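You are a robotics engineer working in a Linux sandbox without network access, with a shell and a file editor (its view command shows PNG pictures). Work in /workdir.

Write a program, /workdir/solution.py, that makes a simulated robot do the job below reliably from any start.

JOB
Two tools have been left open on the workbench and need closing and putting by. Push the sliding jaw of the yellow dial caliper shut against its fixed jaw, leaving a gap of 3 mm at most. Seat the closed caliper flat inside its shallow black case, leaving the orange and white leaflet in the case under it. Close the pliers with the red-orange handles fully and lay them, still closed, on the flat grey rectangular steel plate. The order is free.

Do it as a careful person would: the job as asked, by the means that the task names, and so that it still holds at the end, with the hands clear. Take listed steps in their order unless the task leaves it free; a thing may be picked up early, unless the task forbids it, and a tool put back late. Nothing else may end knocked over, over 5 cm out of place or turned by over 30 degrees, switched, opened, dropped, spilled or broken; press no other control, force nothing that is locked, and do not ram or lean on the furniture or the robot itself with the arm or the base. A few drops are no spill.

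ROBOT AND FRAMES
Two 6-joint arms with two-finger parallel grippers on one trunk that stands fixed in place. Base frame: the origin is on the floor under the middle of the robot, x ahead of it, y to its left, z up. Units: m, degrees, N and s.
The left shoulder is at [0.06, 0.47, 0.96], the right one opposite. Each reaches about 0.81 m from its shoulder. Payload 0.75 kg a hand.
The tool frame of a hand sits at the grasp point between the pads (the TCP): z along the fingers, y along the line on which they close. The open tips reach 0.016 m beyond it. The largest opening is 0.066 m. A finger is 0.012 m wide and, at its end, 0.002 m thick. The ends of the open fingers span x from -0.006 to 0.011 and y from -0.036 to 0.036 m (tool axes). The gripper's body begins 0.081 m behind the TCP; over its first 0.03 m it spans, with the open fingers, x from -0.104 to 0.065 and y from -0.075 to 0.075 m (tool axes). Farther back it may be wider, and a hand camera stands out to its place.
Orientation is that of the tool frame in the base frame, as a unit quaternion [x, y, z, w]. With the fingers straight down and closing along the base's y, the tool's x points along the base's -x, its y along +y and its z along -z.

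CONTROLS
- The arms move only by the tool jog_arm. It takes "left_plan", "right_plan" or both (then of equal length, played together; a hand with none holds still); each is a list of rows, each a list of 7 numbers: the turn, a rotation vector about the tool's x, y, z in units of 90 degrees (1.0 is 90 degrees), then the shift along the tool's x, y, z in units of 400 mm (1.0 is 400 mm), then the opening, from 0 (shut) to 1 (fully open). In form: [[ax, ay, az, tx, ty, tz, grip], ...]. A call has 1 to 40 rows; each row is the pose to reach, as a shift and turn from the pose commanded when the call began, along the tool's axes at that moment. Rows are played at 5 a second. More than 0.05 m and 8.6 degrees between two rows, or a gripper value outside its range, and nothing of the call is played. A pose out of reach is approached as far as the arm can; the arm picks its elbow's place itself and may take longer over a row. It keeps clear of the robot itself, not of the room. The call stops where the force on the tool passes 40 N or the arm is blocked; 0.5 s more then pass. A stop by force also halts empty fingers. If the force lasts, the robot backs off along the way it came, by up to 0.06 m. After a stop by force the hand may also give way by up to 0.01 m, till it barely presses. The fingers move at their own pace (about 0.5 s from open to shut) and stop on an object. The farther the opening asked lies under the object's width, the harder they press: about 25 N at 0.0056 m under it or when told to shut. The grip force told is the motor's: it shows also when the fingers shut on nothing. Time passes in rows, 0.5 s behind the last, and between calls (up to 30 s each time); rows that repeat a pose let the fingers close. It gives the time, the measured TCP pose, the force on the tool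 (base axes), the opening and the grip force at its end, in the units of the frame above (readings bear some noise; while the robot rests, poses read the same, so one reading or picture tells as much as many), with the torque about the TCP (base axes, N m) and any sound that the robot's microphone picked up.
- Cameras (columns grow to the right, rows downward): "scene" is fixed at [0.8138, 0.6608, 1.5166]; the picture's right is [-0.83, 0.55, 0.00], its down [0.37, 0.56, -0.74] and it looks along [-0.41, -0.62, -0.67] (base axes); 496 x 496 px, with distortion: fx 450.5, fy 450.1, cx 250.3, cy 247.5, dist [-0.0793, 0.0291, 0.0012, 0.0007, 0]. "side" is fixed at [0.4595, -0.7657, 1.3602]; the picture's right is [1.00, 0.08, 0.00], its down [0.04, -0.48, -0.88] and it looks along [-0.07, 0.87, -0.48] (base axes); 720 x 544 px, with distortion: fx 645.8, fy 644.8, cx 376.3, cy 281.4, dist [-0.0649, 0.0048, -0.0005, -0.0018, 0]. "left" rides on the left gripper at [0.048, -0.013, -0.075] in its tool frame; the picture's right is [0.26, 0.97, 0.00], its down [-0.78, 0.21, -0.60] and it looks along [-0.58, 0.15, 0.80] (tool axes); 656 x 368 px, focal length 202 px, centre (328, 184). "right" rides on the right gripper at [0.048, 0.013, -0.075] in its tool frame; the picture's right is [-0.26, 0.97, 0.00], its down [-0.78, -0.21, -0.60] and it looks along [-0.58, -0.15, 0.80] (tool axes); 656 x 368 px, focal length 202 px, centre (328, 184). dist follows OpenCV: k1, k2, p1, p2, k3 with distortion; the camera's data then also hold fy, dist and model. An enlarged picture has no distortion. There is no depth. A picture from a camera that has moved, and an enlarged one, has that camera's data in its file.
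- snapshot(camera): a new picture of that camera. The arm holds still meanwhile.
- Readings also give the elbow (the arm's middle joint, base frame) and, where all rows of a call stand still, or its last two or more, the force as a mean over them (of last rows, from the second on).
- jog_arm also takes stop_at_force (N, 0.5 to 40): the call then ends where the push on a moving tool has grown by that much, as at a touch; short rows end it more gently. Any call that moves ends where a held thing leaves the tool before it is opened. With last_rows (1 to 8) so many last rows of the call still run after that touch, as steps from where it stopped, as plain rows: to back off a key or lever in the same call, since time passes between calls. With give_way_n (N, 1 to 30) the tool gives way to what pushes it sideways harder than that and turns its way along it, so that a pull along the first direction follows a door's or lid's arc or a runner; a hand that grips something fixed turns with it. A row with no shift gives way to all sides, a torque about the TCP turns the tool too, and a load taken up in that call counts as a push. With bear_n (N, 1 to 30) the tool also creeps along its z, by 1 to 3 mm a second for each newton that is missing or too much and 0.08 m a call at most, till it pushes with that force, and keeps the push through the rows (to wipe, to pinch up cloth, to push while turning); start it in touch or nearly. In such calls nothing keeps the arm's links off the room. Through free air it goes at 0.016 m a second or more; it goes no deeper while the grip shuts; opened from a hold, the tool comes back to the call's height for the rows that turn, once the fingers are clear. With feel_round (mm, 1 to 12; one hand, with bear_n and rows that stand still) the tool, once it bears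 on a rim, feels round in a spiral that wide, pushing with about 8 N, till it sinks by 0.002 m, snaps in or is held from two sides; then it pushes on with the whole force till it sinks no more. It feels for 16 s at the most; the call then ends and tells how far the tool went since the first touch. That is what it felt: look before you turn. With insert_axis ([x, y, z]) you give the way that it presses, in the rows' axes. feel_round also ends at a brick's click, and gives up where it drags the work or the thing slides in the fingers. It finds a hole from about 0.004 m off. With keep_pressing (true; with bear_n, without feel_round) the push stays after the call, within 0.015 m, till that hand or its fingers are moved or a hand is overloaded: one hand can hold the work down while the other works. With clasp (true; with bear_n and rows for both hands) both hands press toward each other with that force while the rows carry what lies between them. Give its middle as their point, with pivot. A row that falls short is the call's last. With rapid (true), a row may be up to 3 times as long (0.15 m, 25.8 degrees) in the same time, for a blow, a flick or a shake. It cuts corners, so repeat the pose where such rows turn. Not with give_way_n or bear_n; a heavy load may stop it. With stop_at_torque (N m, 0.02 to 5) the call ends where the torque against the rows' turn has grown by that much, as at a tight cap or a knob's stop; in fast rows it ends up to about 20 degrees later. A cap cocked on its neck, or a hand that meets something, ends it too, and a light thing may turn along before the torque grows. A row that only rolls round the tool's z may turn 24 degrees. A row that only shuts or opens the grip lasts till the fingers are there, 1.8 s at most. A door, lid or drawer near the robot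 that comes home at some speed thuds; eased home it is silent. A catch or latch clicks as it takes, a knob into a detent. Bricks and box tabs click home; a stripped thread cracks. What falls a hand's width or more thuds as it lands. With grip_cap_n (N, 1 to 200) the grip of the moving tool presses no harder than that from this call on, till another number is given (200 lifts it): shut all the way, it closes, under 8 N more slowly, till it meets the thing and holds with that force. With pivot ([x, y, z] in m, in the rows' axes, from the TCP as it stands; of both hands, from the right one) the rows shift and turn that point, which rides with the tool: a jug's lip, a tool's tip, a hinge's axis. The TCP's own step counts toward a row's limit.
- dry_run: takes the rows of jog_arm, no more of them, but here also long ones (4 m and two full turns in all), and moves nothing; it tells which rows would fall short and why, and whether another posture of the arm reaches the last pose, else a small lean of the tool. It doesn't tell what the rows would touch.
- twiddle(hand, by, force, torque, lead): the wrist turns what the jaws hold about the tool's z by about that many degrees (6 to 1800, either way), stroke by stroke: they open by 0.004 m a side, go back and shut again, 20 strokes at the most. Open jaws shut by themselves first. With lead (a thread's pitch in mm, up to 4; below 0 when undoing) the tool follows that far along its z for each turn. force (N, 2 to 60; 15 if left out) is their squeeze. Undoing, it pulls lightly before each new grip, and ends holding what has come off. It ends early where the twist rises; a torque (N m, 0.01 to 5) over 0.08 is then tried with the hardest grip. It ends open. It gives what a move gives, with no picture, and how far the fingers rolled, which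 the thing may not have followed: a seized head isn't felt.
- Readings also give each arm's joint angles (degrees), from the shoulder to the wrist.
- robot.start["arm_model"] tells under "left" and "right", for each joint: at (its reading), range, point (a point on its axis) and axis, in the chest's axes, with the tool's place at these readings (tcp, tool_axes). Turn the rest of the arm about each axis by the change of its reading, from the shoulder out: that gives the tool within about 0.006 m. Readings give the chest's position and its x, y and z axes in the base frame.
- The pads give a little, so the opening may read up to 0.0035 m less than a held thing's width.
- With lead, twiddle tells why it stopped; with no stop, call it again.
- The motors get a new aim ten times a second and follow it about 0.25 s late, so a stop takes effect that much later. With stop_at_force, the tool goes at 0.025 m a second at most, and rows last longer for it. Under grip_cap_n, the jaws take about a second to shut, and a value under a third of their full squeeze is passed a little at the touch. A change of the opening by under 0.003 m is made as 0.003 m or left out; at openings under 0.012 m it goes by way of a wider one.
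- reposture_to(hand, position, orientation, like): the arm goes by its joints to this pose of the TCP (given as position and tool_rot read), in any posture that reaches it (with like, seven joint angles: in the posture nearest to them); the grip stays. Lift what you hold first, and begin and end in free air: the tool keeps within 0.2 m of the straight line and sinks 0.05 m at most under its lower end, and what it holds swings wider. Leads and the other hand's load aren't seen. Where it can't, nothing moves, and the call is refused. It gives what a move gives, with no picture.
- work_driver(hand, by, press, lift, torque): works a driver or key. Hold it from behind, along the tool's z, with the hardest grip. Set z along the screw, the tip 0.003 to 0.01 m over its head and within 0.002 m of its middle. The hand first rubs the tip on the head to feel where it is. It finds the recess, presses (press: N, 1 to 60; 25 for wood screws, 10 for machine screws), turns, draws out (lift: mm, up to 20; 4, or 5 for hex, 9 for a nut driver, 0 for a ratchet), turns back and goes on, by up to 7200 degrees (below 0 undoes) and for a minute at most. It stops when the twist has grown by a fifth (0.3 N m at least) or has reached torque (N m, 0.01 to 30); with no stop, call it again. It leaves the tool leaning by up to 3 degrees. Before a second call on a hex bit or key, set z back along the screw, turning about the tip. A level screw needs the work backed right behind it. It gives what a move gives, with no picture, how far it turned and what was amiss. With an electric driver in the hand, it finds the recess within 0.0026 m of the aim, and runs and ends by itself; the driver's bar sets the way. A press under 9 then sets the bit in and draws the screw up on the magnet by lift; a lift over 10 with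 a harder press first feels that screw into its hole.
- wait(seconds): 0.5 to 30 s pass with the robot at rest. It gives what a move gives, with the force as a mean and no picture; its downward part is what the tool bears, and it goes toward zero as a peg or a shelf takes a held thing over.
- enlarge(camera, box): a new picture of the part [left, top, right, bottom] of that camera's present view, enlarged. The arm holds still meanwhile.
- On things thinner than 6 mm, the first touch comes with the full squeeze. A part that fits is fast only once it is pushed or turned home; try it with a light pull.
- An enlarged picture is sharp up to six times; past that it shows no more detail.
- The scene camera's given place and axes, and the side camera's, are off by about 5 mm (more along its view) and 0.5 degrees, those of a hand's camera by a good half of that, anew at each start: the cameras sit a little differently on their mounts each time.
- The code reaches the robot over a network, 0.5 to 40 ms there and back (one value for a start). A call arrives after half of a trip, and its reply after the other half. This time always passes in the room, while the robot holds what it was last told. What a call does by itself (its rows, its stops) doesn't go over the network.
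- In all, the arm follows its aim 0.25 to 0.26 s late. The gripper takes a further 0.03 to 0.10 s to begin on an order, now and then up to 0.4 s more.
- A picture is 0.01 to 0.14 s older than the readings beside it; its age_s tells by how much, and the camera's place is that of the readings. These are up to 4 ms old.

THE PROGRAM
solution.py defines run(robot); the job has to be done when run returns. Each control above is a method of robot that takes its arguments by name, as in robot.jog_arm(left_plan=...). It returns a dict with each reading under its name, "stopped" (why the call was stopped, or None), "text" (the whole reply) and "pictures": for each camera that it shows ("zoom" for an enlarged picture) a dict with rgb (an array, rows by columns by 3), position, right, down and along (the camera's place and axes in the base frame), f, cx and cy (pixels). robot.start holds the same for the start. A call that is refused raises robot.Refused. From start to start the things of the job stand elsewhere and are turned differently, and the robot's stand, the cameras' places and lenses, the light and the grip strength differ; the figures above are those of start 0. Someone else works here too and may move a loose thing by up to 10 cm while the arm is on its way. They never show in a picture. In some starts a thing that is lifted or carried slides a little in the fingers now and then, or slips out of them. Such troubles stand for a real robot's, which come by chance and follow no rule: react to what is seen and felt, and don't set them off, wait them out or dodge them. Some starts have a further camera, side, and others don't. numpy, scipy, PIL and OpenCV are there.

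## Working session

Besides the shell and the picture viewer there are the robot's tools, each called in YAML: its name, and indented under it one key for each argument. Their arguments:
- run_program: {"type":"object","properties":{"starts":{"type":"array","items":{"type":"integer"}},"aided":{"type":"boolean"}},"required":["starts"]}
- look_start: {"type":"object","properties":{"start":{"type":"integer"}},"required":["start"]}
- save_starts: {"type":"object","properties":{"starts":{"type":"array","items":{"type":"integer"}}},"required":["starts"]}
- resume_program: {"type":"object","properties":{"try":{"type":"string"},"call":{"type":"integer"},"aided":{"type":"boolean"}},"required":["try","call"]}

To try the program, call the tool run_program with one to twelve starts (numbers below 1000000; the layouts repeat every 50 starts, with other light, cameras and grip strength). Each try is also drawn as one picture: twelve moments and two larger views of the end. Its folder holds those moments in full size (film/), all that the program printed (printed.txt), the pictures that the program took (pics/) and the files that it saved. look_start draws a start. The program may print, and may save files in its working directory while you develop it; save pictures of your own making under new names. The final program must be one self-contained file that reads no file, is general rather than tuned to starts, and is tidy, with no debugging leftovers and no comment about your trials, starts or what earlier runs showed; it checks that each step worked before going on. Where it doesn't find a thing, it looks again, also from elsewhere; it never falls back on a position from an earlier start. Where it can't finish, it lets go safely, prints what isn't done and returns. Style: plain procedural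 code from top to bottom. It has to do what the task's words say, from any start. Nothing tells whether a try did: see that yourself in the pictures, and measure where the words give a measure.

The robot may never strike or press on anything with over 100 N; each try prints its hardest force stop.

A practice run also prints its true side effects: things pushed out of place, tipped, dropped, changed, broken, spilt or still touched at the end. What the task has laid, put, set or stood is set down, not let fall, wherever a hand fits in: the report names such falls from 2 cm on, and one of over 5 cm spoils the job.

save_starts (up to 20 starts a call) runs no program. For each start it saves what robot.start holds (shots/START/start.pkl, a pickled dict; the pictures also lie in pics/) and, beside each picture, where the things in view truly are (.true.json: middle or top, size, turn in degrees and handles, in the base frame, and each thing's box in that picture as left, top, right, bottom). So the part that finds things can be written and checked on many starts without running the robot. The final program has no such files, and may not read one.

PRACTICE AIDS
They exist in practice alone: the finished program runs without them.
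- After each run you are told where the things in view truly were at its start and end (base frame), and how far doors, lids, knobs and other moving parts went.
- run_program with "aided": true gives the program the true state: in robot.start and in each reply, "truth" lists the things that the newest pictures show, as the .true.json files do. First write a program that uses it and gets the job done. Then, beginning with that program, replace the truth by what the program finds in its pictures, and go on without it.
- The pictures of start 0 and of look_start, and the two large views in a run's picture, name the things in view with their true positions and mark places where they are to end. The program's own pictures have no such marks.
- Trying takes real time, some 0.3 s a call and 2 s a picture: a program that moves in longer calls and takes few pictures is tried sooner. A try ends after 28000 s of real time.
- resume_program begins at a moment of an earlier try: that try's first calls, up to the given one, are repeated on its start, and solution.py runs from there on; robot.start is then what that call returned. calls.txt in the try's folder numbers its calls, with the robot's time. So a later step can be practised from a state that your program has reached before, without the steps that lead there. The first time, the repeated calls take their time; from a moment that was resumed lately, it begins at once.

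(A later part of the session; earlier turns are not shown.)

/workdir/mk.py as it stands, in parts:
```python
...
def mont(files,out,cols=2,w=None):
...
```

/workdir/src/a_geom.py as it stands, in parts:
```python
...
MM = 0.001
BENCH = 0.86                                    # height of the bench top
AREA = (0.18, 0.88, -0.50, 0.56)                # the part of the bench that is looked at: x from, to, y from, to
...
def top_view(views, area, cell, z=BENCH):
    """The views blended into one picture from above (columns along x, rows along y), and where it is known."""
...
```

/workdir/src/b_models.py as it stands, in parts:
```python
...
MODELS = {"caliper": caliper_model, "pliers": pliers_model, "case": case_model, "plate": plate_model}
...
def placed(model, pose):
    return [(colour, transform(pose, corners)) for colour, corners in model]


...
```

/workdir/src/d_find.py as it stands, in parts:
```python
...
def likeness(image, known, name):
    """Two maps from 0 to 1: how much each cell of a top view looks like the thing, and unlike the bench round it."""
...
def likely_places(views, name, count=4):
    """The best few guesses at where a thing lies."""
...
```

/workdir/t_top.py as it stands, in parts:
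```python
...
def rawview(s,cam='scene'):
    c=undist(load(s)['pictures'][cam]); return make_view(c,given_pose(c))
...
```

```bash
cd /workdir && cat src/c_calib.py src/d_find.py src/e_move.py
```

```text
# ---------------------------------------------------------------- where the hands truly are
# The errors are: shift and turn of the scene camera (6), then for each arm the offsets of its joints (6)
# and the shift and turn of its hand (6). The play of a hand (6) is what is left over in its last picture.

ERROR_SPREAD = np.array([8 * MM] * 3 + [0.6] * 3 + ([0.7, 0.7, 0.8, 2, 2, 3] + [2.5 * MM] * 3 + [0.7] * 3) * 2)
PLAY_SPREAD = np.array([0.7 * MM] * 3 + [0.15] * 3)
MAP_CELL = 0.7 * MM
PATCH = 18                                      # half the width of a matched patch of grain, in cells


def read_pose(reading, hand):
    pose = frame(reading[hand + "_position"])
    pose[:3, :3] = Rotation.from_quat(reading[hand + "_tool_rot"]).as_matrix()
    return pose


def joint_motions(job, hand):
    """Shift of the TCP and turn of the tool per degree of each joint, as the arm stands."""
    model, angles = job["arm_model"][hand], job["reading"][hand + "_joint angles"]
    chain, tcp, motions = frame(job["reading"]["chest position"]), job["reading"][hand + "_position"], []
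    for joint in (0, 1, 3, 4, 5, 6):
        axis, point = np.array(model["axis"][joint]), np.array(model["point"][joint])
        along = chain[:3, :3] @ axis
        motions.append(np.r_[np.radians(np.cross(along, tcp - transform(chain, point))), along])
        chain = chain @ frame(point, axis * (angles[joint] - model["at"][joint])) @ frame(-point)
    return np.array(motions)


def corrected_tool(pose, motions, hand, errors, play):
    own = errors[6:18] if hand == "left" else errors[18:30]
    change = own[:6] @ motions + play
    return displaced(pose @ frame(own[6:9], own[9:]), change[:3], change[3:])


def true_tool(job, hand):
    return corrected_tool(read_pose(job["reading"], hand), joint_motions(job, hand), hand, job["errors"],
                          job["play"][hand])


def true_scene_pose(job, errors):
    return displaced(job["scene_pose"], errors[:3], errors[3:6])


def finger_shadows(opening):
    """Solids in the tool frame that cover the fingers generously."""
    inner = opening / MM / 2 - 0.5
    finger = np.vstack([block(-3, 10, inner, inner + 4, 17, 17), block(-15, 17, inner + 2, inner + 21, -20, -20)])
    root = np.vstack([block(-15, 17, inner + 2, inner + 21, -20, -20), block(-23, 22, inner + 3, inner + 50, -42, -42)])
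    knuckle = block(-36, 14, inner + 3, inner + 60, -40, -72)
    return [solid * (1, side, 1) for solid in (finger, root, knuckle) for side in (1, -1)]


def hand_view(job, hand, picture):
    tool = true_tool(job, hand)
    hidden = [transform(tool, solid) for solid in finger_shadows(job["reading"][hand + "_opening"])]
    return make_view(picture, tool @ job["mount"][hand], hidden)


def calibrate_mount(job, hand, picture):
    """Set the hand camera's place from where it sees the open fingertips."""
    view = make_view(picture, job["mount"][hand])
    fingers = finger_model(job["reading"][hand + "_opening"])
    shift, share, _ = fit_outlines([view], lambda v: placed(fingers, frame(v)), [5 * MM] * 3, 12 * MM)
    if share > 0.6:
        job["mount"][hand] = displaced(job["mount"][hand], -shift)
    return share > 0.6


def grain(image):
    grey = np.log(image.astype(np.float32).mean(-1) + 5)
    return np.clip(cv2.GaussianBlur(grey, (0, 0), 1) - cv2.GaussianBlur(grey, (0, 0), 5), -0.05, 0.05)


def looks_like_wood(image):
    red, green, blue = np.moveaxis(cv2.GaussianBlur(image.astype(np.float32), (0, 0), 1.5) + 3, -1, 0)
    return (red > 55) & (blue > 0.33 * red) & (blue < 0.92 * red) & (green > 0.6 * red)


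def map_to_bench(job, errors):
    """Homography from the cells of the grain map to true places on the bench."""
    given, true = (plane_to_picture(np.eye(3), pose) for pose in (job["scene_pose"], true_scene_pose(job, errors)))
    return np.linalg.solve(true, given) @ grid_to_plane(AREA, MAP_CELL)


def match_grain(job, view, search):
    """Cells of the grain map and the pixels of the view that show the same spots."""
    homography = plane_to_picture(view["lens"], view["pose"]) @ map_to_bench(job, job["errors"])
    height, width = job["grain"].shape
    image, inside = unwarp(view["rgb"], homography, (width, height))
    usable = cv2.erode((looks_like_wood(image) & (inside > 1)).astype(np.uint8), np.ones((2 * PATCH + 5,) * 2))
    seen, border = grain(image), PATCH + search
    cells = np.array([(u, v) for u in range(border, width - border, 12) for v in range(border, height - border, 12)
                      if usable[v, u]]).reshape(-1, 2)
    distance = np.linalg.norm(apply_homography(map_to_bench(job, job["errors"]), cells) - view["pose"][:2, 3], axis=1)
    cells = cells[distance < 2 * (view["pose"][2, 3] - BENCH)]
    pairs = []
    for u, v in cells[::len(cells) // 200 + 1]:
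        scores = cv2.matchTemplate(job["grain"][v - border:v + border + 1, u - border:u + border + 1],
                                   seen[v - PATCH:v + PATCH + 1, u - PATCH:u + PATCH + 1], cv2.TM_CCOEFF_NORMED)
        _, best, _, (i, j) = cv2.minMaxLoc(scores)
        if best > 0.4 and 0 < min(i, j) and max(i, j) < 2 * search:
            fine = [0.5 * (a - b) / min(a - 2 * best + b, -1e-6)
                    for a, b in (scores[j, [i - 1, i + 1]], scores[[j - 1, j + 1], i])]
            pairs.append((u, v, u + i - search + fine[0], v + j - search + fine[1]))
    pairs = np.array(pairs, float).reshape(-1, 4)
    if len(pairs) >= 15:
        _, agree = cv2.findHomography(pairs[:, :2].copy(), pairs[:, 2:].copy(), cv2.RANSAC, 1 + search / 25)
        if agree is not None and agree.sum() >= max(15, 0.35 * len(pairs)):
            pairs = pairs[agree.ravel() > 0]
            return pairs[:, 2:], apply_homography(homography, pairs[:, :2])
    return None


def locate_hand(job, hand, picture):
    """Improve the errors and the hand's play by a picture of its camera. Tells whether the grain matched."""
    pose, motions = read_pose(job["reading"], hand), joint_motions(job, hand)
    before, information = job["errors"], job["information"]
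    root, values = np.linalg.cholesky(information).T, np.zeros(36)
    job["play"][hand] = np.zeros(6)
    matched = False
    for search in (20 if job["fixes"][hand] > 2 else 55, 4):
        view = hand_view(job, hand, picture)
        match = match_grain(job, view, search)
        if match is None:
            break
        cells, pixels = match

        def misses(v):
            errors = before + v[:30] * ERROR_SPREAD
            camera = corrected_tool(pose, motions, hand, errors, v[30:] * PLAY_SPREAD) @ job["mount"][hand]
            expected = apply_homography(plane_to_picture(view["lens"], camera) @ map_to_bench(job, errors), cells)
            miss = (expected - pixels).ravel()
            miss = miss / (1 + (miss / 1.5) ** 2) ** 0.25 * min(2.0, 10 / np.sqrt(len(cells)))
            return np.r_[root @ v[:30], v[30:], miss]

        result = least_squares(misses, values, method="lm", max_nfev=1200)
        values, matched = result.x, True
        job["errors"], job["play"][hand] = before + values[:30] * ERROR_SPREAD, values[30:] * PLAY_SPREAD
        job["information"] = np.linalg.inv(np.linalg.inv(result.jac.T @ result.jac)[:30, :30])
    job["fixes"][hand] += matched
    return matched


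# ---------------------------------------------------------------- finding things on the bench

SEARCH_CELL = 2 * MM
GAPS = {"caliper": (0.06, 0.03, 0.0), "pliers": (30, 15, 0), "case": (0,), "plate": (0,)}
SURE = {"caliper": 0.6, "pliers": 0.6, "case": 0.5, "plate": 0.5}       # share of an outline that has to match


def blurred(image, cells):
    return cv2.GaussianBlur(image.astype(np.float32), (0, 0), cells)


def likeness(image, known, name):
    """Two maps from 0 to 1: how much each cell of a top view looks like the thing, and unlike the bench round it."""
    wood = np.median(image[known & looks_like_wood(image)], axis=0)

    def above_wood(colour, full):
        return np.clip((colour_map(image, colour) - colour_map(wood, colour)) / full, 0, 1) * known

    if name in ("caliper", "pliers"):
        return [above_wood("yellow", 0.4) if name == "caliper" else above_wood("red", 0.7)] * 2
    red, _, blue = np.moveaxis((image + 4) / (wood + 4), -1, 0)
    bluer, orange = np.log(blue / red), above_wood("red", 0.25)
    unlike_wood = np.maximum.reduce([np.clip(bluer / 0.25, 0, 1), orange, above_wood("black", 0.7), ~known])
    if name == "case":
        near_leaflet = np.clip(cv2.blur(cv2.erode(orange, np.ones((5, 5))), (151, 151)) / 0.004, 0, 1)
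        return unlike_wood * near_leaflet * known, unlike_wood
    mottling = np.clip(np.abs(blurred(bluer, 0.8) - blurred(bluer, 3)) / 0.015, 0, 1)
    mottled = cv2.morphologyEx(np.clip(blurred(mottling, 2.5) / 0.3 - 0.8, 0, 1), cv2.MORPH_OPEN, np.ones((9, 9)))
    grey = np.clip(blurred(bluer, 2) / 0.12 - 0.3, 0, 1) * np.clip(2.6 - 3 * blurred(bluer, 2), 0, 1)
    like = mottled * grey * np.clip(red / 0.12 - 1.5, 0, 1) * known
    return like, np.maximum(like, 0.5 * unlike_wood)


def stencils(name, gap, yaw):
    """Weights for the mean over the thing and for the mean over a band round it."""
    half = int(0.14 / SEARCH_CELL)
    shape, body = np.zeros((2, 2 * half + 1, 2 * half + 1), np.uint8)
    for colour, corners in placed(MODELS[name](gap), flat_pose(0, 0, yaw)):
        hull = cv2.convexHull(np.round((corners[:, :2] / SEARCH_CELL + half) * 16).astype(np.int32))
        cv2.fillConvexPoly(shape, hull, int(colour not in ("plain", "white")), shift=4)
        cv2.fillConvexPoly(body, hull, 1, shift=4)
    band = cv2.dilate(body, np.ones((11, 11))) > cv2.dilate(shape, np.ones((3, 3)))
    return shape / shape.sum(), band / band.sum()


def likely_places(views, name, count=4):
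    """The best few guesses at where a thing lies."""
    image, known = top_view(views, AREA, SEARCH_CELL, BENCH + 6 * MM)
    if not np.any(known & looks_like_wood(image)):
        return []
    maps, found = np.float32(likeness(image, known, name)), []
    for gap in GAPS[name]:
        for yaw in np.arange(0, 180 if name in ("case", "plate") else 360, 4.0):
            on, beside = (cv2.filter2D(layer, -1, weights, borderType=cv2.BORDER_CONSTANT)
                          for layer, weights in zip(maps, stencils(name, gap, yaw)))
            scores = on - beside
            for _ in range(2):
                _, score, _, cell = cv2.minMaxLoc(scores)
                cv2.circle(scores, cell, 25, 0, -1)
                x, y = apply_homography(grid_to_plane(AREA, SEARCH_CELL), cell)
                found.append({"pose": flat_pose(x, y, yaw), "gap": gap, "score": score})
    best = []
    for guess in sorted(found, key=lambda g: -g["score"]):
        if len(best) < count and guess["score"] > 0.12 and not any(alike(guess, other, name) for other in best):
            best.append(guess)
    return best


def alike(one, other, name, distance=0.015, angle=15):
    period = 180 if name in ("case", "plate") else 360
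    return (np.linalg.norm((one["pose"] - other["pose"])[:2, 3]) < distance
            and abs(wrapped(heading(one["pose"][:, 0]) - heading(other["pose"][:, 0]), period)) < angle)


# ---------------------------------------------------------------- moving the arms

LONGEST_SPAN = 0.601                            # from shoulder to wrist, with the elbow still a little bent


def shoulder_of(hand):
    return np.array([0.06, 0.47 * SIDE[hand], 0.96])


def posture(hand, tool):
    """For a pose of the tool: the wrist's distance and bearing from the shoulder, its pitch and its roll."""
    wrist = transform(tool, (0, 0, -WRIST_TO_TCP)) - shoulder_of(hand)
    span = np.linalg.norm(wrist)
    bend = np.arccos(np.clip((span ** 2 + FOREARM ** 2 - UPPER_ARM ** 2) / (2 * span * FOREARM), -1, 1))
    forearm = rotation((0, 0, heading(wrist))) @ rotation((0, np.degrees(bend - np.arcsin(wrist[2] / span)), 0))
    turn = forearm.T @ tool[:3, :3] @ rotation((0, -90, 0))
    roll = np.degrees(np.arctan2(turn[0, 1], turn[0, 2]))
    return span, heading(wrist), np.degrees(np.arccos(np.clip(turn[0, 0], -1, 1))), roll


def strain(hand, tool):
    """About 0 for an easy pose, 1 for one at the limits of the arm, and soon much more beyond them."""
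    span, _, pitch, roll = posture(hand, tool)
    shares = np.array([(span - 0.50) / 0.095, (0.30 - span) / 0.06, (pitch - 100) / 18, (35 - pitch) / 20,
                       (abs(roll) - 140) / 25])
    return np.sum(np.maximum(shares, 0) ** 3 + 30 * np.maximum(shares - 1, 0))


def yaw_change(hand, start, end):
    """The turn about the vertical from one pose to another, the way round that the wrist's roll allows."""
    (_, bearing0, _, roll0), (_, bearing1, _, roll1) = posture(hand, start), posture(hand, end)
    rough = (bearing1 - roll1) - (bearing0 - roll0)
    return rough + wrapped(heading(end[:, 1]) - heading(start[:, 1]) - rough)


def play_rows(job, hand, poses, openings):
    """One call of jog_arm through these commanded poses. Tells whether it ran to its end."""
    steps = [np.linalg.inv(job["aim"][hand]) @ pose for pose in poses]
    rows = [[*map(float, rotation_vector(step) / 90), *map(float, step[:3, 3] / 0.4), float(opening / FULL_OPENING)]
            for step, opening in zip(steps, openings)]
    job["reading"] = job["robot"].jog_arm(**{hand + "_plan": rows})
    job["aim"][hand] = read_pose(job["reading"], hand) if job["reading"]["stopped"] else poses[-1]
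    job["opening"][hand] = openings[-1]
    return not job["reading"]["stopped"]


def poses_between(hand, start, end, step, turn_step):
    """Poses of the tool after `start` and up to `end`, with the fingertips on a straight line."""
    yaw = yaw_change(hand, start, end)
    rest = rotation_vector(rotation((0, 0, -yaw)) @ end[:3, :3] @ start[:3, :3].T)
    shift = tips_of(end) - tips_of(start)
    count = int(max(np.linalg.norm(shift) / step, (abs(yaw) + np.linalg.norm(rest)) / turn_step)) + 1
    return [nudged(nudged(start, turn=share * rest), share * shift, (0, 0, share * yaw))
            for share in np.arange(1, count + 1) / count]


def command(job, hand, aim, step=0.03):
    """Take the commanded pose to `aim`. Tells whether nothing stopped the arm."""
    poses = poses_between(hand, job["aim"][hand], aim, step, 7)
    return all(play_rows(job, hand, poses[k:k + 20], [job["opening"][hand]] * 20) for k in range(0, len(poses), 20))


def difference(pose, target):
    """Shift of the fingertips and turn, in base axes, from one pose of the tool to another."""
    return tips_of(target) - tips_of(pose), rotation_vector(target[:3, :3] @ pose[:3, :3].T)


def nudged(tool, shift=(0, 0, 0), turn=(0, 0, 0)):
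    """The pose of the tool shifted along the base axes and turned about its fingertips."""
    return displaced(tool @ frame(TIPS), shift, turn) @ frame(-TIPS)


def within_reach(hand, tool):
    """The pose, drawn back toward the shoulder as far as the arm needs it."""
    while posture(hand, tool)[0] > LONGEST_SPAN:
        tool = displaced(tool, rotation((0, 0, posture(hand, tool)[1])) @ (-2 * MM, 0, 0))
    return tool


def go_to(job, hand, target, step=0.03):
    """Command the pose that is read when the hand truly is at `target`."""
    misreading = difference(true_tool(job, hand), read_pose(job["reading"], hand))
    return command(job, hand, within_reach(hand, nudged(target, *misreading)), step)


def shift_by(job, hand, shift, step=0.03):
    return command(job, hand, displaced(job["aim"][hand], shift), step)


def steer_to(job, hand, target, step=0.008, gain=1.0):
    """Move the commanded pose by what the hand lacks to `target`, so that the joints' friction stays allowed for."""
    shift, turn = difference(true_tool(job, hand), target)
    return command(job, hand, nudged(job["aim"][hand], shift * (gain, gain, 1), turn * gain), step)


def height_of(job, hand):
    return tips_of(true_tool(job, hand))[2] - BENCH


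def height_over(job, hand, target):
    return difference(target, true_tool(job, hand))[0][2]


def sink_to(job, hand, target):
    """Come down to a pose in free air."""
    for _ in range(6):
        above = height_over(job, hand, target)
        if above < 3 * MM or not steer_to(job, hand, raised(target, above / 4), 0.012):
            break


def sink_till_touch(job, hand, target):
    """Sink in short steps, keeping over `target`, till the hand rests. Returns how far above `target` that is."""
    resting = 0
    for count in range(30):
        above = height_over(job, hand, target)
        if above < -10 * MM or resting >= 2 and job["reading"][hand + "_wrist_force"][2] > (8 if above < 6 * MM else 15):
            break
        astray = np.hypot(*difference(target, true_tool(job, hand))[0][:2]) > 2.5 * MM
        step = 1 * MM if astray and above > 12 * MM and count < 10 else np.clip(above / 3, 2.2 * MM, 7 * MM)
        if not steer_to(job, hand, raised(target, above - step), gain=0.2 if resting else 0.7):
            break
        st(job, hand, '  sink', target)
        resting = resting + 1 if step > 2 * MM and above - height_over(job, hand, target) < 0.7 * MM else 0
    return height_over(job, hand, target)


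def set_opening(job, hand, opening, rows=1):
    """Move the fingers, in as many rows as given."""
    start = min(job["reading"][hand + "_opening"], FULL_OPENING)
    openings = [*np.linspace(start, opening, rows + 1)[1:], opening]
    return play_rows(job, hand, [job["aim"][hand]] * len(openings), openings)


def rise_to(job, hand, height, step=0.02):
    """Up, till the fingertips are about so high above the bench."""
    for _ in range(3):
        missing = height - height_of(job, hand)
        if missing > 4 * MM:
            lag = job["aim"][hand][2, 3] - read_pose(job["reading"], hand)[2, 3]
            command(job, hand, within_reach(hand, raised(job["aim"][hand], missing + max(0.012 - lag, 0))), step)


def park(job, hand):
    """Take the hand up and back, out of the cameras' view of the bench."""
    rise_to(job, hand, 0.10)
    go_to(job, hand, tool_pose((0.15, 0.21 * SIDE[hand], BENCH + 0.19), -30 * SIDE[hand]), step=0.04)
```

```bash
cd /workdir && cat src/f_look.py src/g_plan.py src/h_work.py src/z_dbg.py src/z_log.py
```

```text
# ---------------------------------------------------------------- looking

def arm_shadows(job):
    """Solids that cover both hands and forearms."""
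    solids = []
    for hand in SIDE:
        tool = true_tool(job, hand)
        body = [block(-104, 65, -75, 75, -81, -111), block(-45, 75, -45, 45, -50, -230)]
        solids += [transform(tool, solid) for solid in finger_shadows(job["reading"][hand + "_opening"]) + body]
        joints = transform(tool, (0, 0, -WRIST_TO_TCP)), job["reading"][hand + "_elbow"]
        solids.append(np.vstack([block(-30, 30, -30, 30, -30, 30) + joint for joint in joints]))
    return solids


def zoom_picture(job, centre, half):
    """An enlarged picture of the scene camera round a place on the bench, or None if it is out of view."""
    whole = job["robot"].start["pictures"]["scene"]
    corners = block(-half / MM, half / MM, -half / MM, half / MM, 0, 0) + (centre[0], centre[1], BENCH)
    pixels, _ = project(make_view(whole, true_scene_pose(job, job["errors"])), corners)
    size = whole["rgb"].shape[1::-1]
    low, high = (np.clip(corner, 0, size).astype(int).tolist() for corner in (pixels.min(0), pixels.max(0)))
    if min(high[0] - low[0], high[1] - low[1]) < 20:
        return None
    return job["robot"].enlarge(camera="scene", box=low + high)["pictures"]["zoom"]


def scene_views(job, centres, half=0.13):
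    pictures = [zoom_picture(job, centre, half) for centre in centres]
    return [make_view(picture, true_scene_pose(job, job["errors"]), arm_shadows(job)) for picture in pictures if picture]


def look_by_hand(job, hand):
    """A view of the hand's camera, which also tells where the hand truly is."""
    job["reading"] = job["robot"].wait(seconds=0.5)
    picture = job["robot"].snapshot(camera=hand)["pictures"][hand]
    locate_hand(job, hand, picture)
    return hand_view(job, hand, picture)


def is_sure(name, thing):
    return thing["share"] > SURE[name] and thing["length"] > 0.15


def find(job, name):
    """Look for a thing where it was last seen, then all over the bench. None if it isn't found."""
    if name in job["seen"]:
        last = job["seen"].pop(name)
        thing = fit_thing(scene_views(job, [last["pose"][:3, 3]]), name, last)
        say('refind', name, show(thing))
        if is_sure(name, thing):
            job["seen"][name] = thing
            return thing
    views = scene_views(job, [(0.5, -0.2), (0.5, 0.25)], 0.27)
    for guess in likely_places(views, name):
        thing = fit_thing(scene_views(job, [guess["pose"][:3, 3]]), name, guess, 12 * MM)
        say('find', name, guess['score'], show(thing))
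        if is_sure(name, thing):
            job["seen"][name] = thing
            return thing
    return None


TILES = [(x, y) for x in (0.38, 0.62) for y in (-0.28, -0.05, 0.18, 0.38)]


def prepare(robot):
    """Clear the view, map the bench's grain and calibrate both hands."""
    start = robot.start
    job = {"robot": robot, "reading": start, "arm_model": start["arm_model"],
           "errors": np.zeros(30), "information": np.eye(30), "scene_pose": given_pose(start["pictures"]["scene"]),
           "seen": {}, "laid": set(), "aim": {}, "opening": {}, "mount": {}, "play": {}, "fixes": {}}
    for hand in SIDE:
        job["aim"][hand], job["opening"][hand] = read_pose(start, hand), FULL_OPENING
        job["mount"][hand] = np.linalg.inv(job["aim"][hand]) @ given_pose(start["pictures"][hand])
        job["play"][hand], job["fixes"][hand] = np.zeros(6), 0
    for hand in SIDE:
        park(job, hand)
    job["grain"] = grain(top_view(scene_views(job, TILES, 0.14), AREA, MAP_CELL)[0])
    for hand, side in SIDE.items():
        mounted = calibrate_mount(job, hand, start["pictures"][hand])
        for x, y, height, yaw, lean in ((0.42, 0.17, 0.15, -20, 20), (0.38, 0.10, 0.12, -100, 15),
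                                        (0.40, 0.22, 0.11, 60, 10), (0.46, 0.14, 0.10, -40, 25)):
            go_to(job, hand, tool_pose((x, y * side, BENCH + height), yaw * side, lean), step=0.04)
            view = look_by_hand(job, hand)
            mounted = mounted or calibrate_mount(job, hand, robot.snapshot(camera=hand)["pictures"][hand])
        park(job, hand)
    return job


# ---------------------------------------------------------------- choosing grips and places

TARGET = {"caliper": "case", "pliers": "plate"}
SEAT = {"case": 4.5 * MM, "plate": 6 * MM}      # how high above the bench a thing lies in or on it
ROOM = {"case": (0.1185, 0.041), "plate": (0.080, 0.055)}                # half the length and width of the seat
LEANS = {"caliper": range(-20, 41, 5), "pliers": range(-15, 43, 3)}
GRIP_HEIGHT = {"caliper": 6.3 * MM, "pliers": 6.5 * MM}


def grip_place(name, thing):
    """The frame, on the surface under the thing, where it is gripped: the dial, or the handles near the joint."""
    return thing["pose"] @ frame((thing["gap"] - 0.0705, 0.0146, 0) if name == "caliper" else (-0.031, 0, 0))


def grip_pose(name, thing, grip):
    """The tool across the thing, with the lowest edge of the fingertips on the surface."""
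    side, lean = grip
    lowest = 4.8 * MM * abs(np.sin(np.radians(lean)))
    ahead = (GRIP_HEIGHT[name] - lowest) * np.tan(np.radians(lean))
    return grip_place(name, thing) @ frame(turn=(0, 0, side)) @ tool_pose((ahead, 0, lowest), 0, lean)


def overhang(name, thing, target):
    """How far the thing's outline reaches beyond the seat; below 0 if it has room all round."""
    corners = transform(np.linalg.inv(target["pose"]) @ thing["pose"], all_corners(MODELS[name](thing["gap"])))
    return np.max(np.abs(corners[:, :2]) - ROOM[TARGET[name]])


def goals_on(name, target):
    """The ways in which the shut thing may lie on its target, each with a cost."""
    seat = raised(target["pose"], SEAT[TARGET[name]])
    if name == "caliper":
        return [(seat @ frame(turn=(0, 0, yaw)) @ frame((0, -3 * MM, 0)), 0.0) for yaw in (0, 180)]
    goals = []
    outline = all_corners(pliers_model(0))
    for yaw in range(0, 360, 5):
        for x in np.arange(-30, 31, 10) * MM:
            for y in np.arange(-20, 21, 10) * MM:
                pose = frame((x, y, 0), (0, 0, yaw)) @ frame((0.04, 0, 0))
                beyond = np.max(np.abs(transform(pose, outline)[:, :2]) - ROOM["plate"])
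                if beyond < 0.04:
                    goals.append((seat @ pose, np.hypot(x, y) / 0.05 + max(beyond + 0.003, 0) / 0.01))
    return goals


def best_goal(hand, hold, goals):
    """The cost and pose of the best goal for a thing in whose frame the tool has the pose `hold`."""
    cost, best = np.inf, None
    for pose, own_cost in sorted(goals, key=lambda goal: goal[1]):
        if own_cost < cost:
            total = own_cost + strain(hand, raised(pose @ hold, 0.02))
            if total < cost:
                cost, best = total, pose
    return cost, best


def plan_move(name, thing, goals):
    """The cheapest hand, grip and goal, with its cost."""
    shut, plans = dict(thing, gap=0.0), []
    for hand in SIDE:
        for grip in [(side, lean) for side in (0, 180) for lean in LEANS[name]]:
            tools = [grip_pose(name, state, grip) for state in (thing, shut)]
            cost = max(strain(hand, raised(tool, 0.02)) for tool in tools) + ((grip[1] - 8) / 30) ** 2
            cost += max(tools[0][0, 0], 0) * (max(grip[1] - 20, 0) / 8) ** 2
            if cost < 30:
                goal_cost, goal = best_goal(hand, np.linalg.inv(thing["pose"]) @ tools[1], goals)
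                plans.append({"cost": cost + goal_cost, "hand": hand, "grip": grip, "goal": goal})
    return min(plans, key=lambda plan: plan["cost"], default={"cost": np.inf})


# ---------------------------------------------------------------- handling the two tools

OPEN_FOR = {"caliper": 0.054, "pliers": FULL_OPENING}
HELD_WIDTH = {"caliper": (0.028, 0.043), "pliers": (0.024, 0.050)}
SHUT = {"caliper": 1.5 * MM, "pliers": 1.5}     # the widest gap that counts as shut


def holds(job, hand, name):
    low, high = HELD_WIDTH[name]
    return low < job["reading"][hand + "_opening"] < high


def look_closely(job, hand, name, guess):
    """A lying thing as the hand's camera sees it, or None if it isn't at the guess."""
    thing = fit_thing([look_by_hand(job, hand)], name, guess, 8 * MM)
    say('close', name, show(thing)); tt(job, name)
    return thing if is_sure(name, thing) else None


def look_at_load(job, hand, name, hold, target):
    """How the thing lies in the fingers, and where its target is. Either is None if it isn't as expected."""
    views = [look_by_hand(job, hand)] + scene_views(job, [target["pose"][:3, 3]], 0.15)
    tool = true_tool(job, hand)
    thing = fit_thing(views, name, {"pose": tool @ np.linalg.inv(hold), "gap": 0.0}, 8 * MM, loose=True)
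    say('held', name, show(thing)); tt(job, name)
    for view in views:
        view["hidden"] = view["hidden"] + [solid for _, solid in placed(MODELS[name](0), thing["pose"])]
    target = fit_thing(views, TARGET[name], target, 2.5 * MM)
    say('target', show(target)); tt(job, TARGET[name])
    return (np.linalg.inv(thing["pose"]) @ tool if is_sure(name, thing) else None,
            target if target["share"] > SURE[TARGET[name]] else None)


def take(job, hand, name, thing, grip):
    """Come down on the thing, feel for the surface under it and grip it. Returns it as last seen, or None."""
    job["opening"][hand] = OPEN_FOR[name]
    for height in (0.08, 0.028):
        go_to(job, hand, raised(grip_pose(name, thing, grip), height)); st(job, hand, 'hover')
        thing = look_closely(job, hand, name, thing)
        if thing is None:
            return None
    down = grip_pose(name, thing, grip)
    surface = sink_till_touch(job, hand, down); st(job, hand, 'touched', down)
    if abs(surface) > 6 * MM:
        return None
    pressing = job["aim"][hand]
    for _ in range(12):
        if name == "caliper" and height_over(job, hand, down) < surface + 2.8 * MM:
            steer_to(job, hand, raised(down, surface + 5 * MM), gain=0.5); st(job, hand, '  up', down)
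    set_opening(job, hand, 0.0, 5); st(job, hand, 'gripped', down)
    if name == "caliper":
        command(job, hand, pressing, 4 * MM); st(job, hand, 'pressed', down)
    return thing if holds(job, hand, name) else None


def slide_shut(job, hand, caliper):
    """Push the dial toward the fixed jaw. The caliper is pressed down meanwhile, so its beam stays put."""
    for _ in range(3):
        if not shift_by(job, hand, -caliper["pose"][:3, 0] * (caliper["gap"] + 5 * MM), 5 * MM):
            return None
        st(job, hand, 'slid')
        left_over = np.dot(tips_of(true_tool(job, hand)) - grip_place("caliper", dict(caliper, gap=0))[:3, 3],
                           caliper["pose"][:3, 0])
        caliper = look_closely(job, hand, "caliper", dict(caliper, gap=max(left_over, 0)))
        if caliper is None or caliper["gap"] < 0.8 * MM:
            break
    return caliper


def carry_to(job, hand, name, target):
    """Carry a thing in short legs, so that its height is kept. Tells whether it is still held."""
    for pose in poses_between(hand, true_tool(job, hand), target, 0.07, 40):
        if holds(job, hand, name):
            steer_to(job, hand, within_reach(hand, pose), 0.02); st(job, hand, 'carry', pose)
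    return holds(job, hand, name)


def let_go(job, hand, name):
    set_opening(job, hand, 0.047 if name == "caliper" else 0.056, 4); st(job, hand, 'opened')
    rise_to(job, hand, height_of(job, hand) + 0.025, 5 * MM); st(job, hand, 'risen')


def put_by(job, name, thing, target):
    plan = plan_move(name, thing, goals_on(name, target))
    hand, goal = plan["hand"], plan["goal"]
    say('plan', plan['cost'], hand, plan['grip'], show({'pose': goal, 'gap': 0}))
    thing = take(job, hand, name, thing, plan["grip"])
    if thing and name == "caliper":
        thing = slide_shut(job, hand, thing)
    elif thing:
        thing = look_closely(job, hand, name, dict(thing, gap=0.0))
    if thing and thing["gap"] < SHUT[name]:
        hold = np.linalg.inv(thing["pose"]) @ true_tool(job, hand)
        height = 0.035 if name == "caliper" and abs(yaw_change(hand, true_tool(job, hand), goal @ hold)) < 50 else 0.062
        rise_to(job, hand, height, 0.01); st(job, hand, 'lifted')
        if carry_to(job, hand, name, raised(goal @ hold, height + BENCH - tips_of(goal @ hold)[2])):
            for above in (0.022, None):
                new_hold, seen = look_at_load(job, hand, name, hold, target)
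                if new_hold is not None:
                    hold = new_hold
                if seen:
                    goal, target = seen["pose"] @ np.linalg.inv(target["pose"]) @ goal, seen
                if above:
                    sink_to(job, hand, within_reach(hand, raised(goal @ hold, above))); st(job, hand, 'above', raised(goal @ hold, above))
            sink_till_touch(job, hand, goal @ hold); st(job, hand, 'touched', goal @ hold)
            look_at_load(job, hand, name, hold, target)
            job["seen"][name] = {"pose": goal, "gap": 0.0}
    let_go(job, hand, name)
    if name in job['seen']: look_closely(job, hand, name, job["seen"][name])
    park(job, hand)


def run(robot):
    job = prepare(robot)
    for name in TARGET:
        for _ in range(2):
            thing, target = find(job, name), find(job, TARGET[name])
            if not (thing and target):
                break
            say('state', name, overhang(name, thing, target) * 1000, thing['gap'])
            if overhang(name, thing, target) < (0.03 if name=='pliers' else -0.001):
                break
            put_by(job, name, thing, target)
TRUE={'caliper':'dial caliper','case':'caliper case','plate':'steel plate','pliers':'pliers'}
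def tr(job,name):
    return [t for t in job['robot'].truth if t['name']==name and 'centre' in t][0]
def f1(a): return '['+' '.join(f'{x:.1f}' for x in a)+']'
def st(job,hand,tag,target=None):
    r=job['reading']; t=true_tool(job,hand)
    e='' if target is None else 'err '+f1(difference(target,t)[0]*1000)+f1(difference(target,t)[1])
    say(f"{len(job['robot'].log)-1:3d} {tag:8s}",f1((tips_of(t)-(0,0,BENCH))*1000),e,'lag',f1((job['aim'][hand]-read_pose(r,hand))[:3,3]*1000),'F',np.round(r[hand+'_wrist_force']).astype(int),f"open {r[hand+'_opening']*1000:.1f}",'q',np.round(r[hand+'_joint angles'][3:]).astype(int),r['stopped'] or '')
def tt(job,name):
    try:
        c=tr(job,TRUE[name]); g={'caliper':'caliper slide','pliers':'pliers handle'}.get(name)
        say('        truth',c['centre'] if name!='pliers' else tr(job,g)['pivot'],c['yaw'],c['tilt'],tr(job,g)['now'] if g else '')
    except Exception: pass
def show(c):
    e=Rotation.from_matrix(c['pose'][:3,:3]).as_euler('ZYX',degrees=True)
    return f1((c['pose'][:3,3]-(0,0,BENCH))*1000)+f1(e)+f" gap {c['gap']*(1000 if abs(c['gap'])<0.14 else 1):.1f} share {c.get('share',0):.2f} len {c.get('length',0):.2f}"
import pickle, traceback
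class Logger:
    def __init__(s, robot):
        s.robot=robot; s.start=robot.start; s.Refused=robot.Refused; s.log=[('start',{},robot.start)]; s.truth=robot.start.get('truth')
    def __getattr__(s,name):
        def f(**k):
            try: r=getattr(s.robot,name)(**k)
            except s.robot.Refused as e:
                s.log.append((name,k,str(e))); raise
            s.log.append((name,k,r))
            if r.get('truth'): s.truth=r['truth']
            return r
        return f
NOTES=[]
def say(*a):
    NOTES.append(' '.join(np.array2string(x,precision=2,suppress_small=True) if isinstance(x,np.ndarray) else (f'{x:.3g}' if isinstance(x,float) else str(x)) for x in a))
_run=run
def run(robot):
    L=Logger(robot)
    try: _run(L)
    except Exception: say(traceback.format_exc()); print('EXCEPTION',traceback.format_exc()[-600:])
    finally:
        if 'Replay' not in type(robot).__name__:
            pickle.dump(L.log,open('log.pkl','wb')); open('notes.txt','w').write('\n'.join(NOTES)+'\n')
```

```bash
cd /workdir && cat off.py summ.py mk.py t_find.py t_top.py replay.py rp.py ov.py; ls runs; ls runs/010* ; ls shots/0
```

```text
import glob,pickle,time,json,sys
exec(''.join(open(f).read() for f in sorted(glob.glob('/workdir/src/[a-y]_*.py'))))
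np.set_printoptions(precision=2,suppress=True,linewidth=170)
def overlay(view,model,scale=2,crop=True):
    s=outline_samples(view,model); px=sample_pixels(view,s,all_corners(model))
    im=cv2.resize(view['rgb'][:,:,::-1],None,fx=scale,fy=scale,interpolation=cv2.INTER_CUBIC); im=(255*(im/255)**0.7).astype(np.uint8)
    for p in (px+0.5)*scale-0.5: cv2.circle(im,(int(p[0]*16),int(p[1]*16)),14,(255,255,0),-1,cv2.LINE_AA,4)
    if crop and len(px):
        a=np.maximum((px.min(0)-12)*scale,0).astype(int); b=((px.max(0)+12)*scale).astype(int); im=im[a[1]:b[1],a[0]:b[0]]
    return im
def load(s): return pickle.load(open(f'/workdir/shots/{s}/start.pkl','rb'))
def new_job_off(r):
    job={'reading':r,'arm_model':r['arm_model'],'errors':np.zeros(30),'information':np.eye(30),'play':{h:np.zeros(6) for h in SIDE},'fixes':{h:0 for h in SIDE},'scene_pose':given_pose(r['pictures']['scene']),'mount':{h:np.linalg.inv(read_pose(r,h))@given_pose(r['pictures'][h]) for h in SIDE}}
    return job
import json,glob,pickle,os,numpy as np
def truth(s):
    d={}
    for f in glob.glob(f'shots/{s}/pics/000_*.true.json'):
        for t in json.load(open(f))['things']:
            n=t['name']
            if n=='caliper case' and 'top' in t: n='case top'
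            if n in d and d[n].get('centre')!=t.get('centre'): n=n+str(t.get('centre'))
            d[n]=t
    return d
if __name__=='__main__':
  for s in sorted(int(x) for x in os.listdir('shots')):
    d=truth(s); st=pickle.load(open(f'shots/{s}/start.pkl','rb'))
    g=lambda n:(d[n]['centre'],d[n].get('yaw'),d[n].get('size')) if n in d else None
    print(s,list(st['pictures']), st['chest position'], st['pictures']['scene']['position'])
    print('   cal',g('dial caliper'),d['caliper slide']['now'],'case',g('caliper case'))
    print('   pl',g('pliers'),d['pliers handle']['now'],'plate',g('steel plate'))
    print('   ',[ (k) for k in d if k not in('dial caliper','caliper slide','caliper case','case top','pliers','pliers handle','steel plate','dial needle','instruction leaflet') and 'nut' not in k and 'bolt' not in k])
import cv2,sys,numpy as np
def mont(files,out,cols=2,w=None):
    ims=[cv2.imread(f) if isinstance(f,str) else f for f in files]
    if w: ims=[cv2.resize(i,(w,int(i.shape[0]*w/i.shape[1])),interpolation=cv2.INTER_AREA if w<i.shape[1] else cv2.INTER_CUBIC) for i in ims]
    W=max(i.shape[1] for i in ims)
    rows=[]
    for k in range(0,len(ims),cols):
        H=max(i.shape[0] for i in ims[k:k+cols])
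        row=np.zeros((H,W*cols,3),np.uint8)
        for j,i in enumerate(ims[k:k+cols]): row[:i.shape[0],j*W:j*W+i.shape[1]]=i
        rows.append(row)
    cv2.imwrite(out,np.vstack(rows))
if __name__=='__main__':
    mont(sys.argv[3:],sys.argv[1],int(sys.argv[2]))
from off import *
from summ import truth
def undist(c):
    K=np.array([[c['f'],0,c['cx']-.5],[0,c['fy'],c['cy']-.5],[0,0,1]]); K2=K.copy();K2[1,1]=c['f']
    return dict(c,rgb=cv2.undistort(c['rgb'],K,np.array(c['dist']),None,K2))
N={'caliper':'dial caliper','case':'caliper case','plate':'steel plate','pliers':'pliers'}
for s in range(40):
    r=load(s); T=truth(s); c=undist(r['pictures'][sys.argv[1]]); v=make_view(c,given_pose(c)); line=f'{s:2d} '
    for n in sys.argv[2:]:
        L=likely_places([v],n,12); 
        if N[n] not in T: line+=f' | {n} notruth {L[0]["score"]:.2f}'; continue
        t=T[N[n]]; P=flat_pose(*t['centre'][:2],t['yaw'])
        if n=='pliers': P=flat_pose(*T['pliers handle']['pivot'][:2],t['yaw']-15)
        k=[i for i,g in enumerate(L) if alike(g,{'pose':P},n,0.03,10)]
        oth=[(g['score'],*g['pose'][:2,3]) for g in L if not alike(g,{'pose':P},n,0.07,200)]
        line+=f' | {n[:3]} {k[0] if k else "X"} {L[0]["score"]:.2f} {np.array(max(oth+[(0,0,0)]))}'
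    print(line)
from off import *
from mk import mont
def undist(c):
    K=np.array([[c['f'],0,c['cx']-.5],[0,c['fy'],c['cy']-.5],[0,0,1]]); K2=K.copy();K2[1,1]=c['f']
    return dict(c,rgb=cv2.undistort(c['rgb'],K,np.array(c['dist']),None,K2))
def rawview(s,cam='scene'):
    c=undist(load(s)['pictures'][cam]); return make_view(c,given_pose(c))
if __name__=='__main__':
    ims=[]
    for s in map(int,sys.argv[2:]):
        im,k=top_view([rawview(s,sys.argv[1])],AREA,2*MM,BENCH+0.006)
        im=np.ascontiguousarray(im[:,:,::-1].astype(np.uint8)); cv2.putText(im,str(s),(5,20),0,0.7,(0,255,0),2); ims.append(im)
    mont(ims,'v/a.png',4)
"""replay.py RUN [exp file]: run solution source against the logged replies"""
import sys,pickle,glob,numpy as np
class Replay:
    class Refused(Exception): pass
        s.log=pickle.load(open(path+'/log.pkl','rb')); s.start=s.log[0][2]; s.i=0
    def __getattr__(s,name):
        def f(**k):
            s.i+=1
            if s.i>=len(s.log): raise SystemExit('log ended')
            n,a,r=s.log[s.i]
            if n!=name: raise SystemExit(f'diverged at {s.i}: {name} vs logged {n}')
            if isinstance(r,str): raise s.Refused(r)
            return r
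        return f
import sys,pickle,numpy as np,glob
from replay import Replay
from mk import mont
def replay(run,src=None):
    """returns namespace and list of fits (call index,name,views,guess,result,truth)"""
    ns={}; exec(open(src or run+'/solution.py').read(),ns); fits=[]; R=Replay(run); f0=ns['fit_thing']
    def ft(views,name,guess,*a,**k):
        r=f0(views,name,guess,*a,**k); tru=R.log[R.i][2].get('truth')
        fits.append(dict(i=R.i,name=name,views=[dict(v,maps={}) for v in views],guess=guess,result=r,truth=tru)); return r
    ns['fit_thing']=ft
    try: ns['run'](R)
    except SystemExit as e: print(e)
    pickle.dump(fits,open(run+'/fits.pkl','wb'))
    return ns,fits
if __name__=='__main__':
    for r in sys.argv[1:]:
        ns,f=replay(r); print(r,[(x['i'],x['name']) for x in f])
from off import *
from mk import mont
def fits(run): return pickle.load(open(glob.glob(f'runs/{run}*')[0]+'/fits.pkl','rb'))
def ovl(f,thing=None,k=0,scale=2,crop=True):
    t=thing or f['result']; return overlay(f['views'][k],placed(MODELS[f['name']](t['gap']),t['pose']),scale,crop)
003_start0
004_start10
004_start2
005_start2
006_start0
007_start1
008_start1
009_start1
010_start13
010_start2
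010_start3
runs/010_start13:
calls.txt
film
film.png
fits.pkl
log.pkl
notes.txt
pics
printed.txt
solution.py

runs/010_start2:
calls.txt
film
film.png
fits.pkl
log.pkl
notes.txt
pics
printed.txt
solution.py

runs/010_start3:
calls.txt
film
film.png
fits.pkl
log.pkl
notes.txt
pics
printed.txt
solution.py
pics
start.pkl
```

View /workdir/start0/pics/000_scene.png

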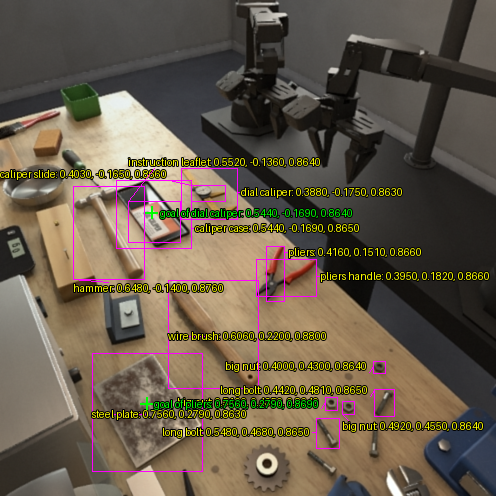

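```bash
cd /workdir && python t_top.py scene 0 22 38 7 34 37 5 9 && python -c "
import cv2
im=cv2.imread('v/a.png'); print(im.shape)"
```

```text
(1060, 1396, 3)
```

View /workdir/v/a.png

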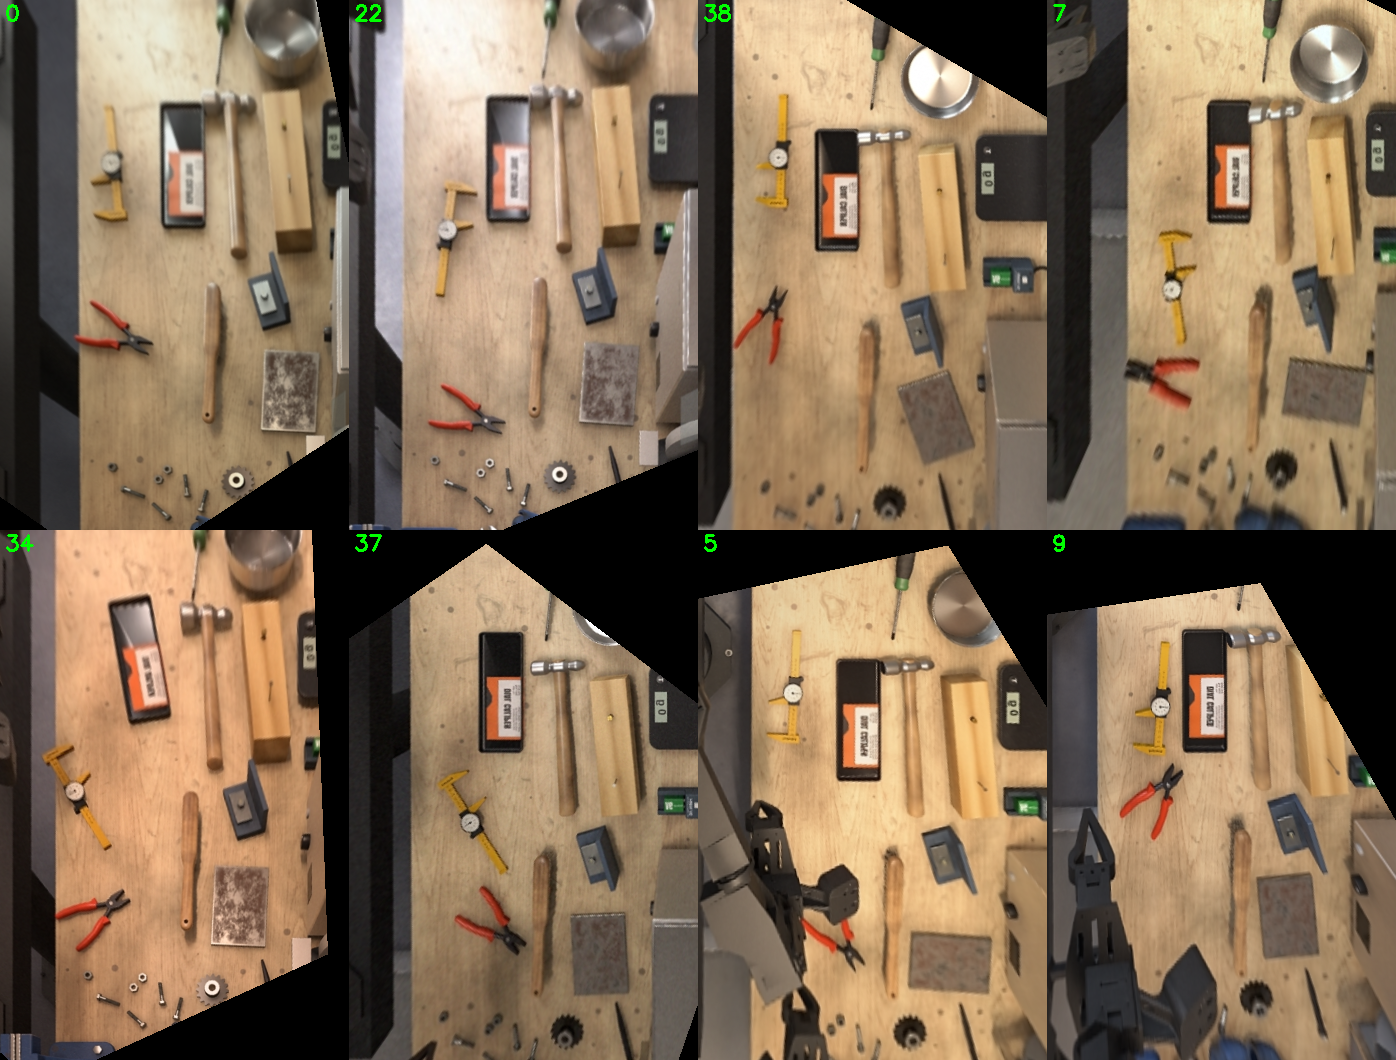

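```bash
cd /workdir && cat > t_like.py <<'EOF'
from t_top import *
ims=[]
for s in map(int,sys.argv[2:]):
    im,k=top_view([rawview(s,'scene')],AREA,2*MM,BENCH+0.006)
    a,b=likeness(im,k,sys.argv[1])
    o=np.ascontiguousarray(im[:,:,::-1].astype(np.uint8))
    for g in likely_places([rawview(s,'scene')],sys.argv[1],4):
        for c,cs in placed(MODELS[sys.argv[1]](g['gap']),g['pose']):
            h=cv2.convexHull(((cs[:,:2]-(AREA[0],AREA[2]))/(2*MM)).astype(np.int32)); cv2.polylines(o,[h],True,(0,255,0),1)
        print(s,g['score'],g['pose'][:2,3])
    ims+=[o]+[cv2.cvtColor((255*x).astype(np.uint8),cv2.COLOR_GRAY2BGR) for x in (a,b)]
mont(ims,'v/a.png',6,260)
EOF
python t_like.py case 0 22 38 34
```

```text
0 0.42904824018478394 [0.3  0.44]
0 0.40852412581443787 [ 0.83 -0.18]
0 0.39559194445610046 [0.74 0.06]
0 0.3461904227733612 [ 0.85 -0.18]
22 0.599608302116394 [ 0.83 -0.2 ]
22 0.5046108961105347 [0.83 0.05]
22 0.4937441945075989 [0.22 0.44]
22 0.47555968165397644 [ 0.67 -0.45]
38 0.6862610578536987 [0.21 0.44]
38 0.6620016694068909 [ 0.46 -0.12]
38 0.5781293511390686 [0.21 0.33]
38 0.4661608636379242 [0.21 0.44]
34 0.6851115226745605 [ 0.46 -0.24]
34 0.5017923712730408 [ 0.47 -0.19]
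34 0.4892275929450989 [0.22 0.44]
34 0.4629095494747162 [0.69 0.  ]
```

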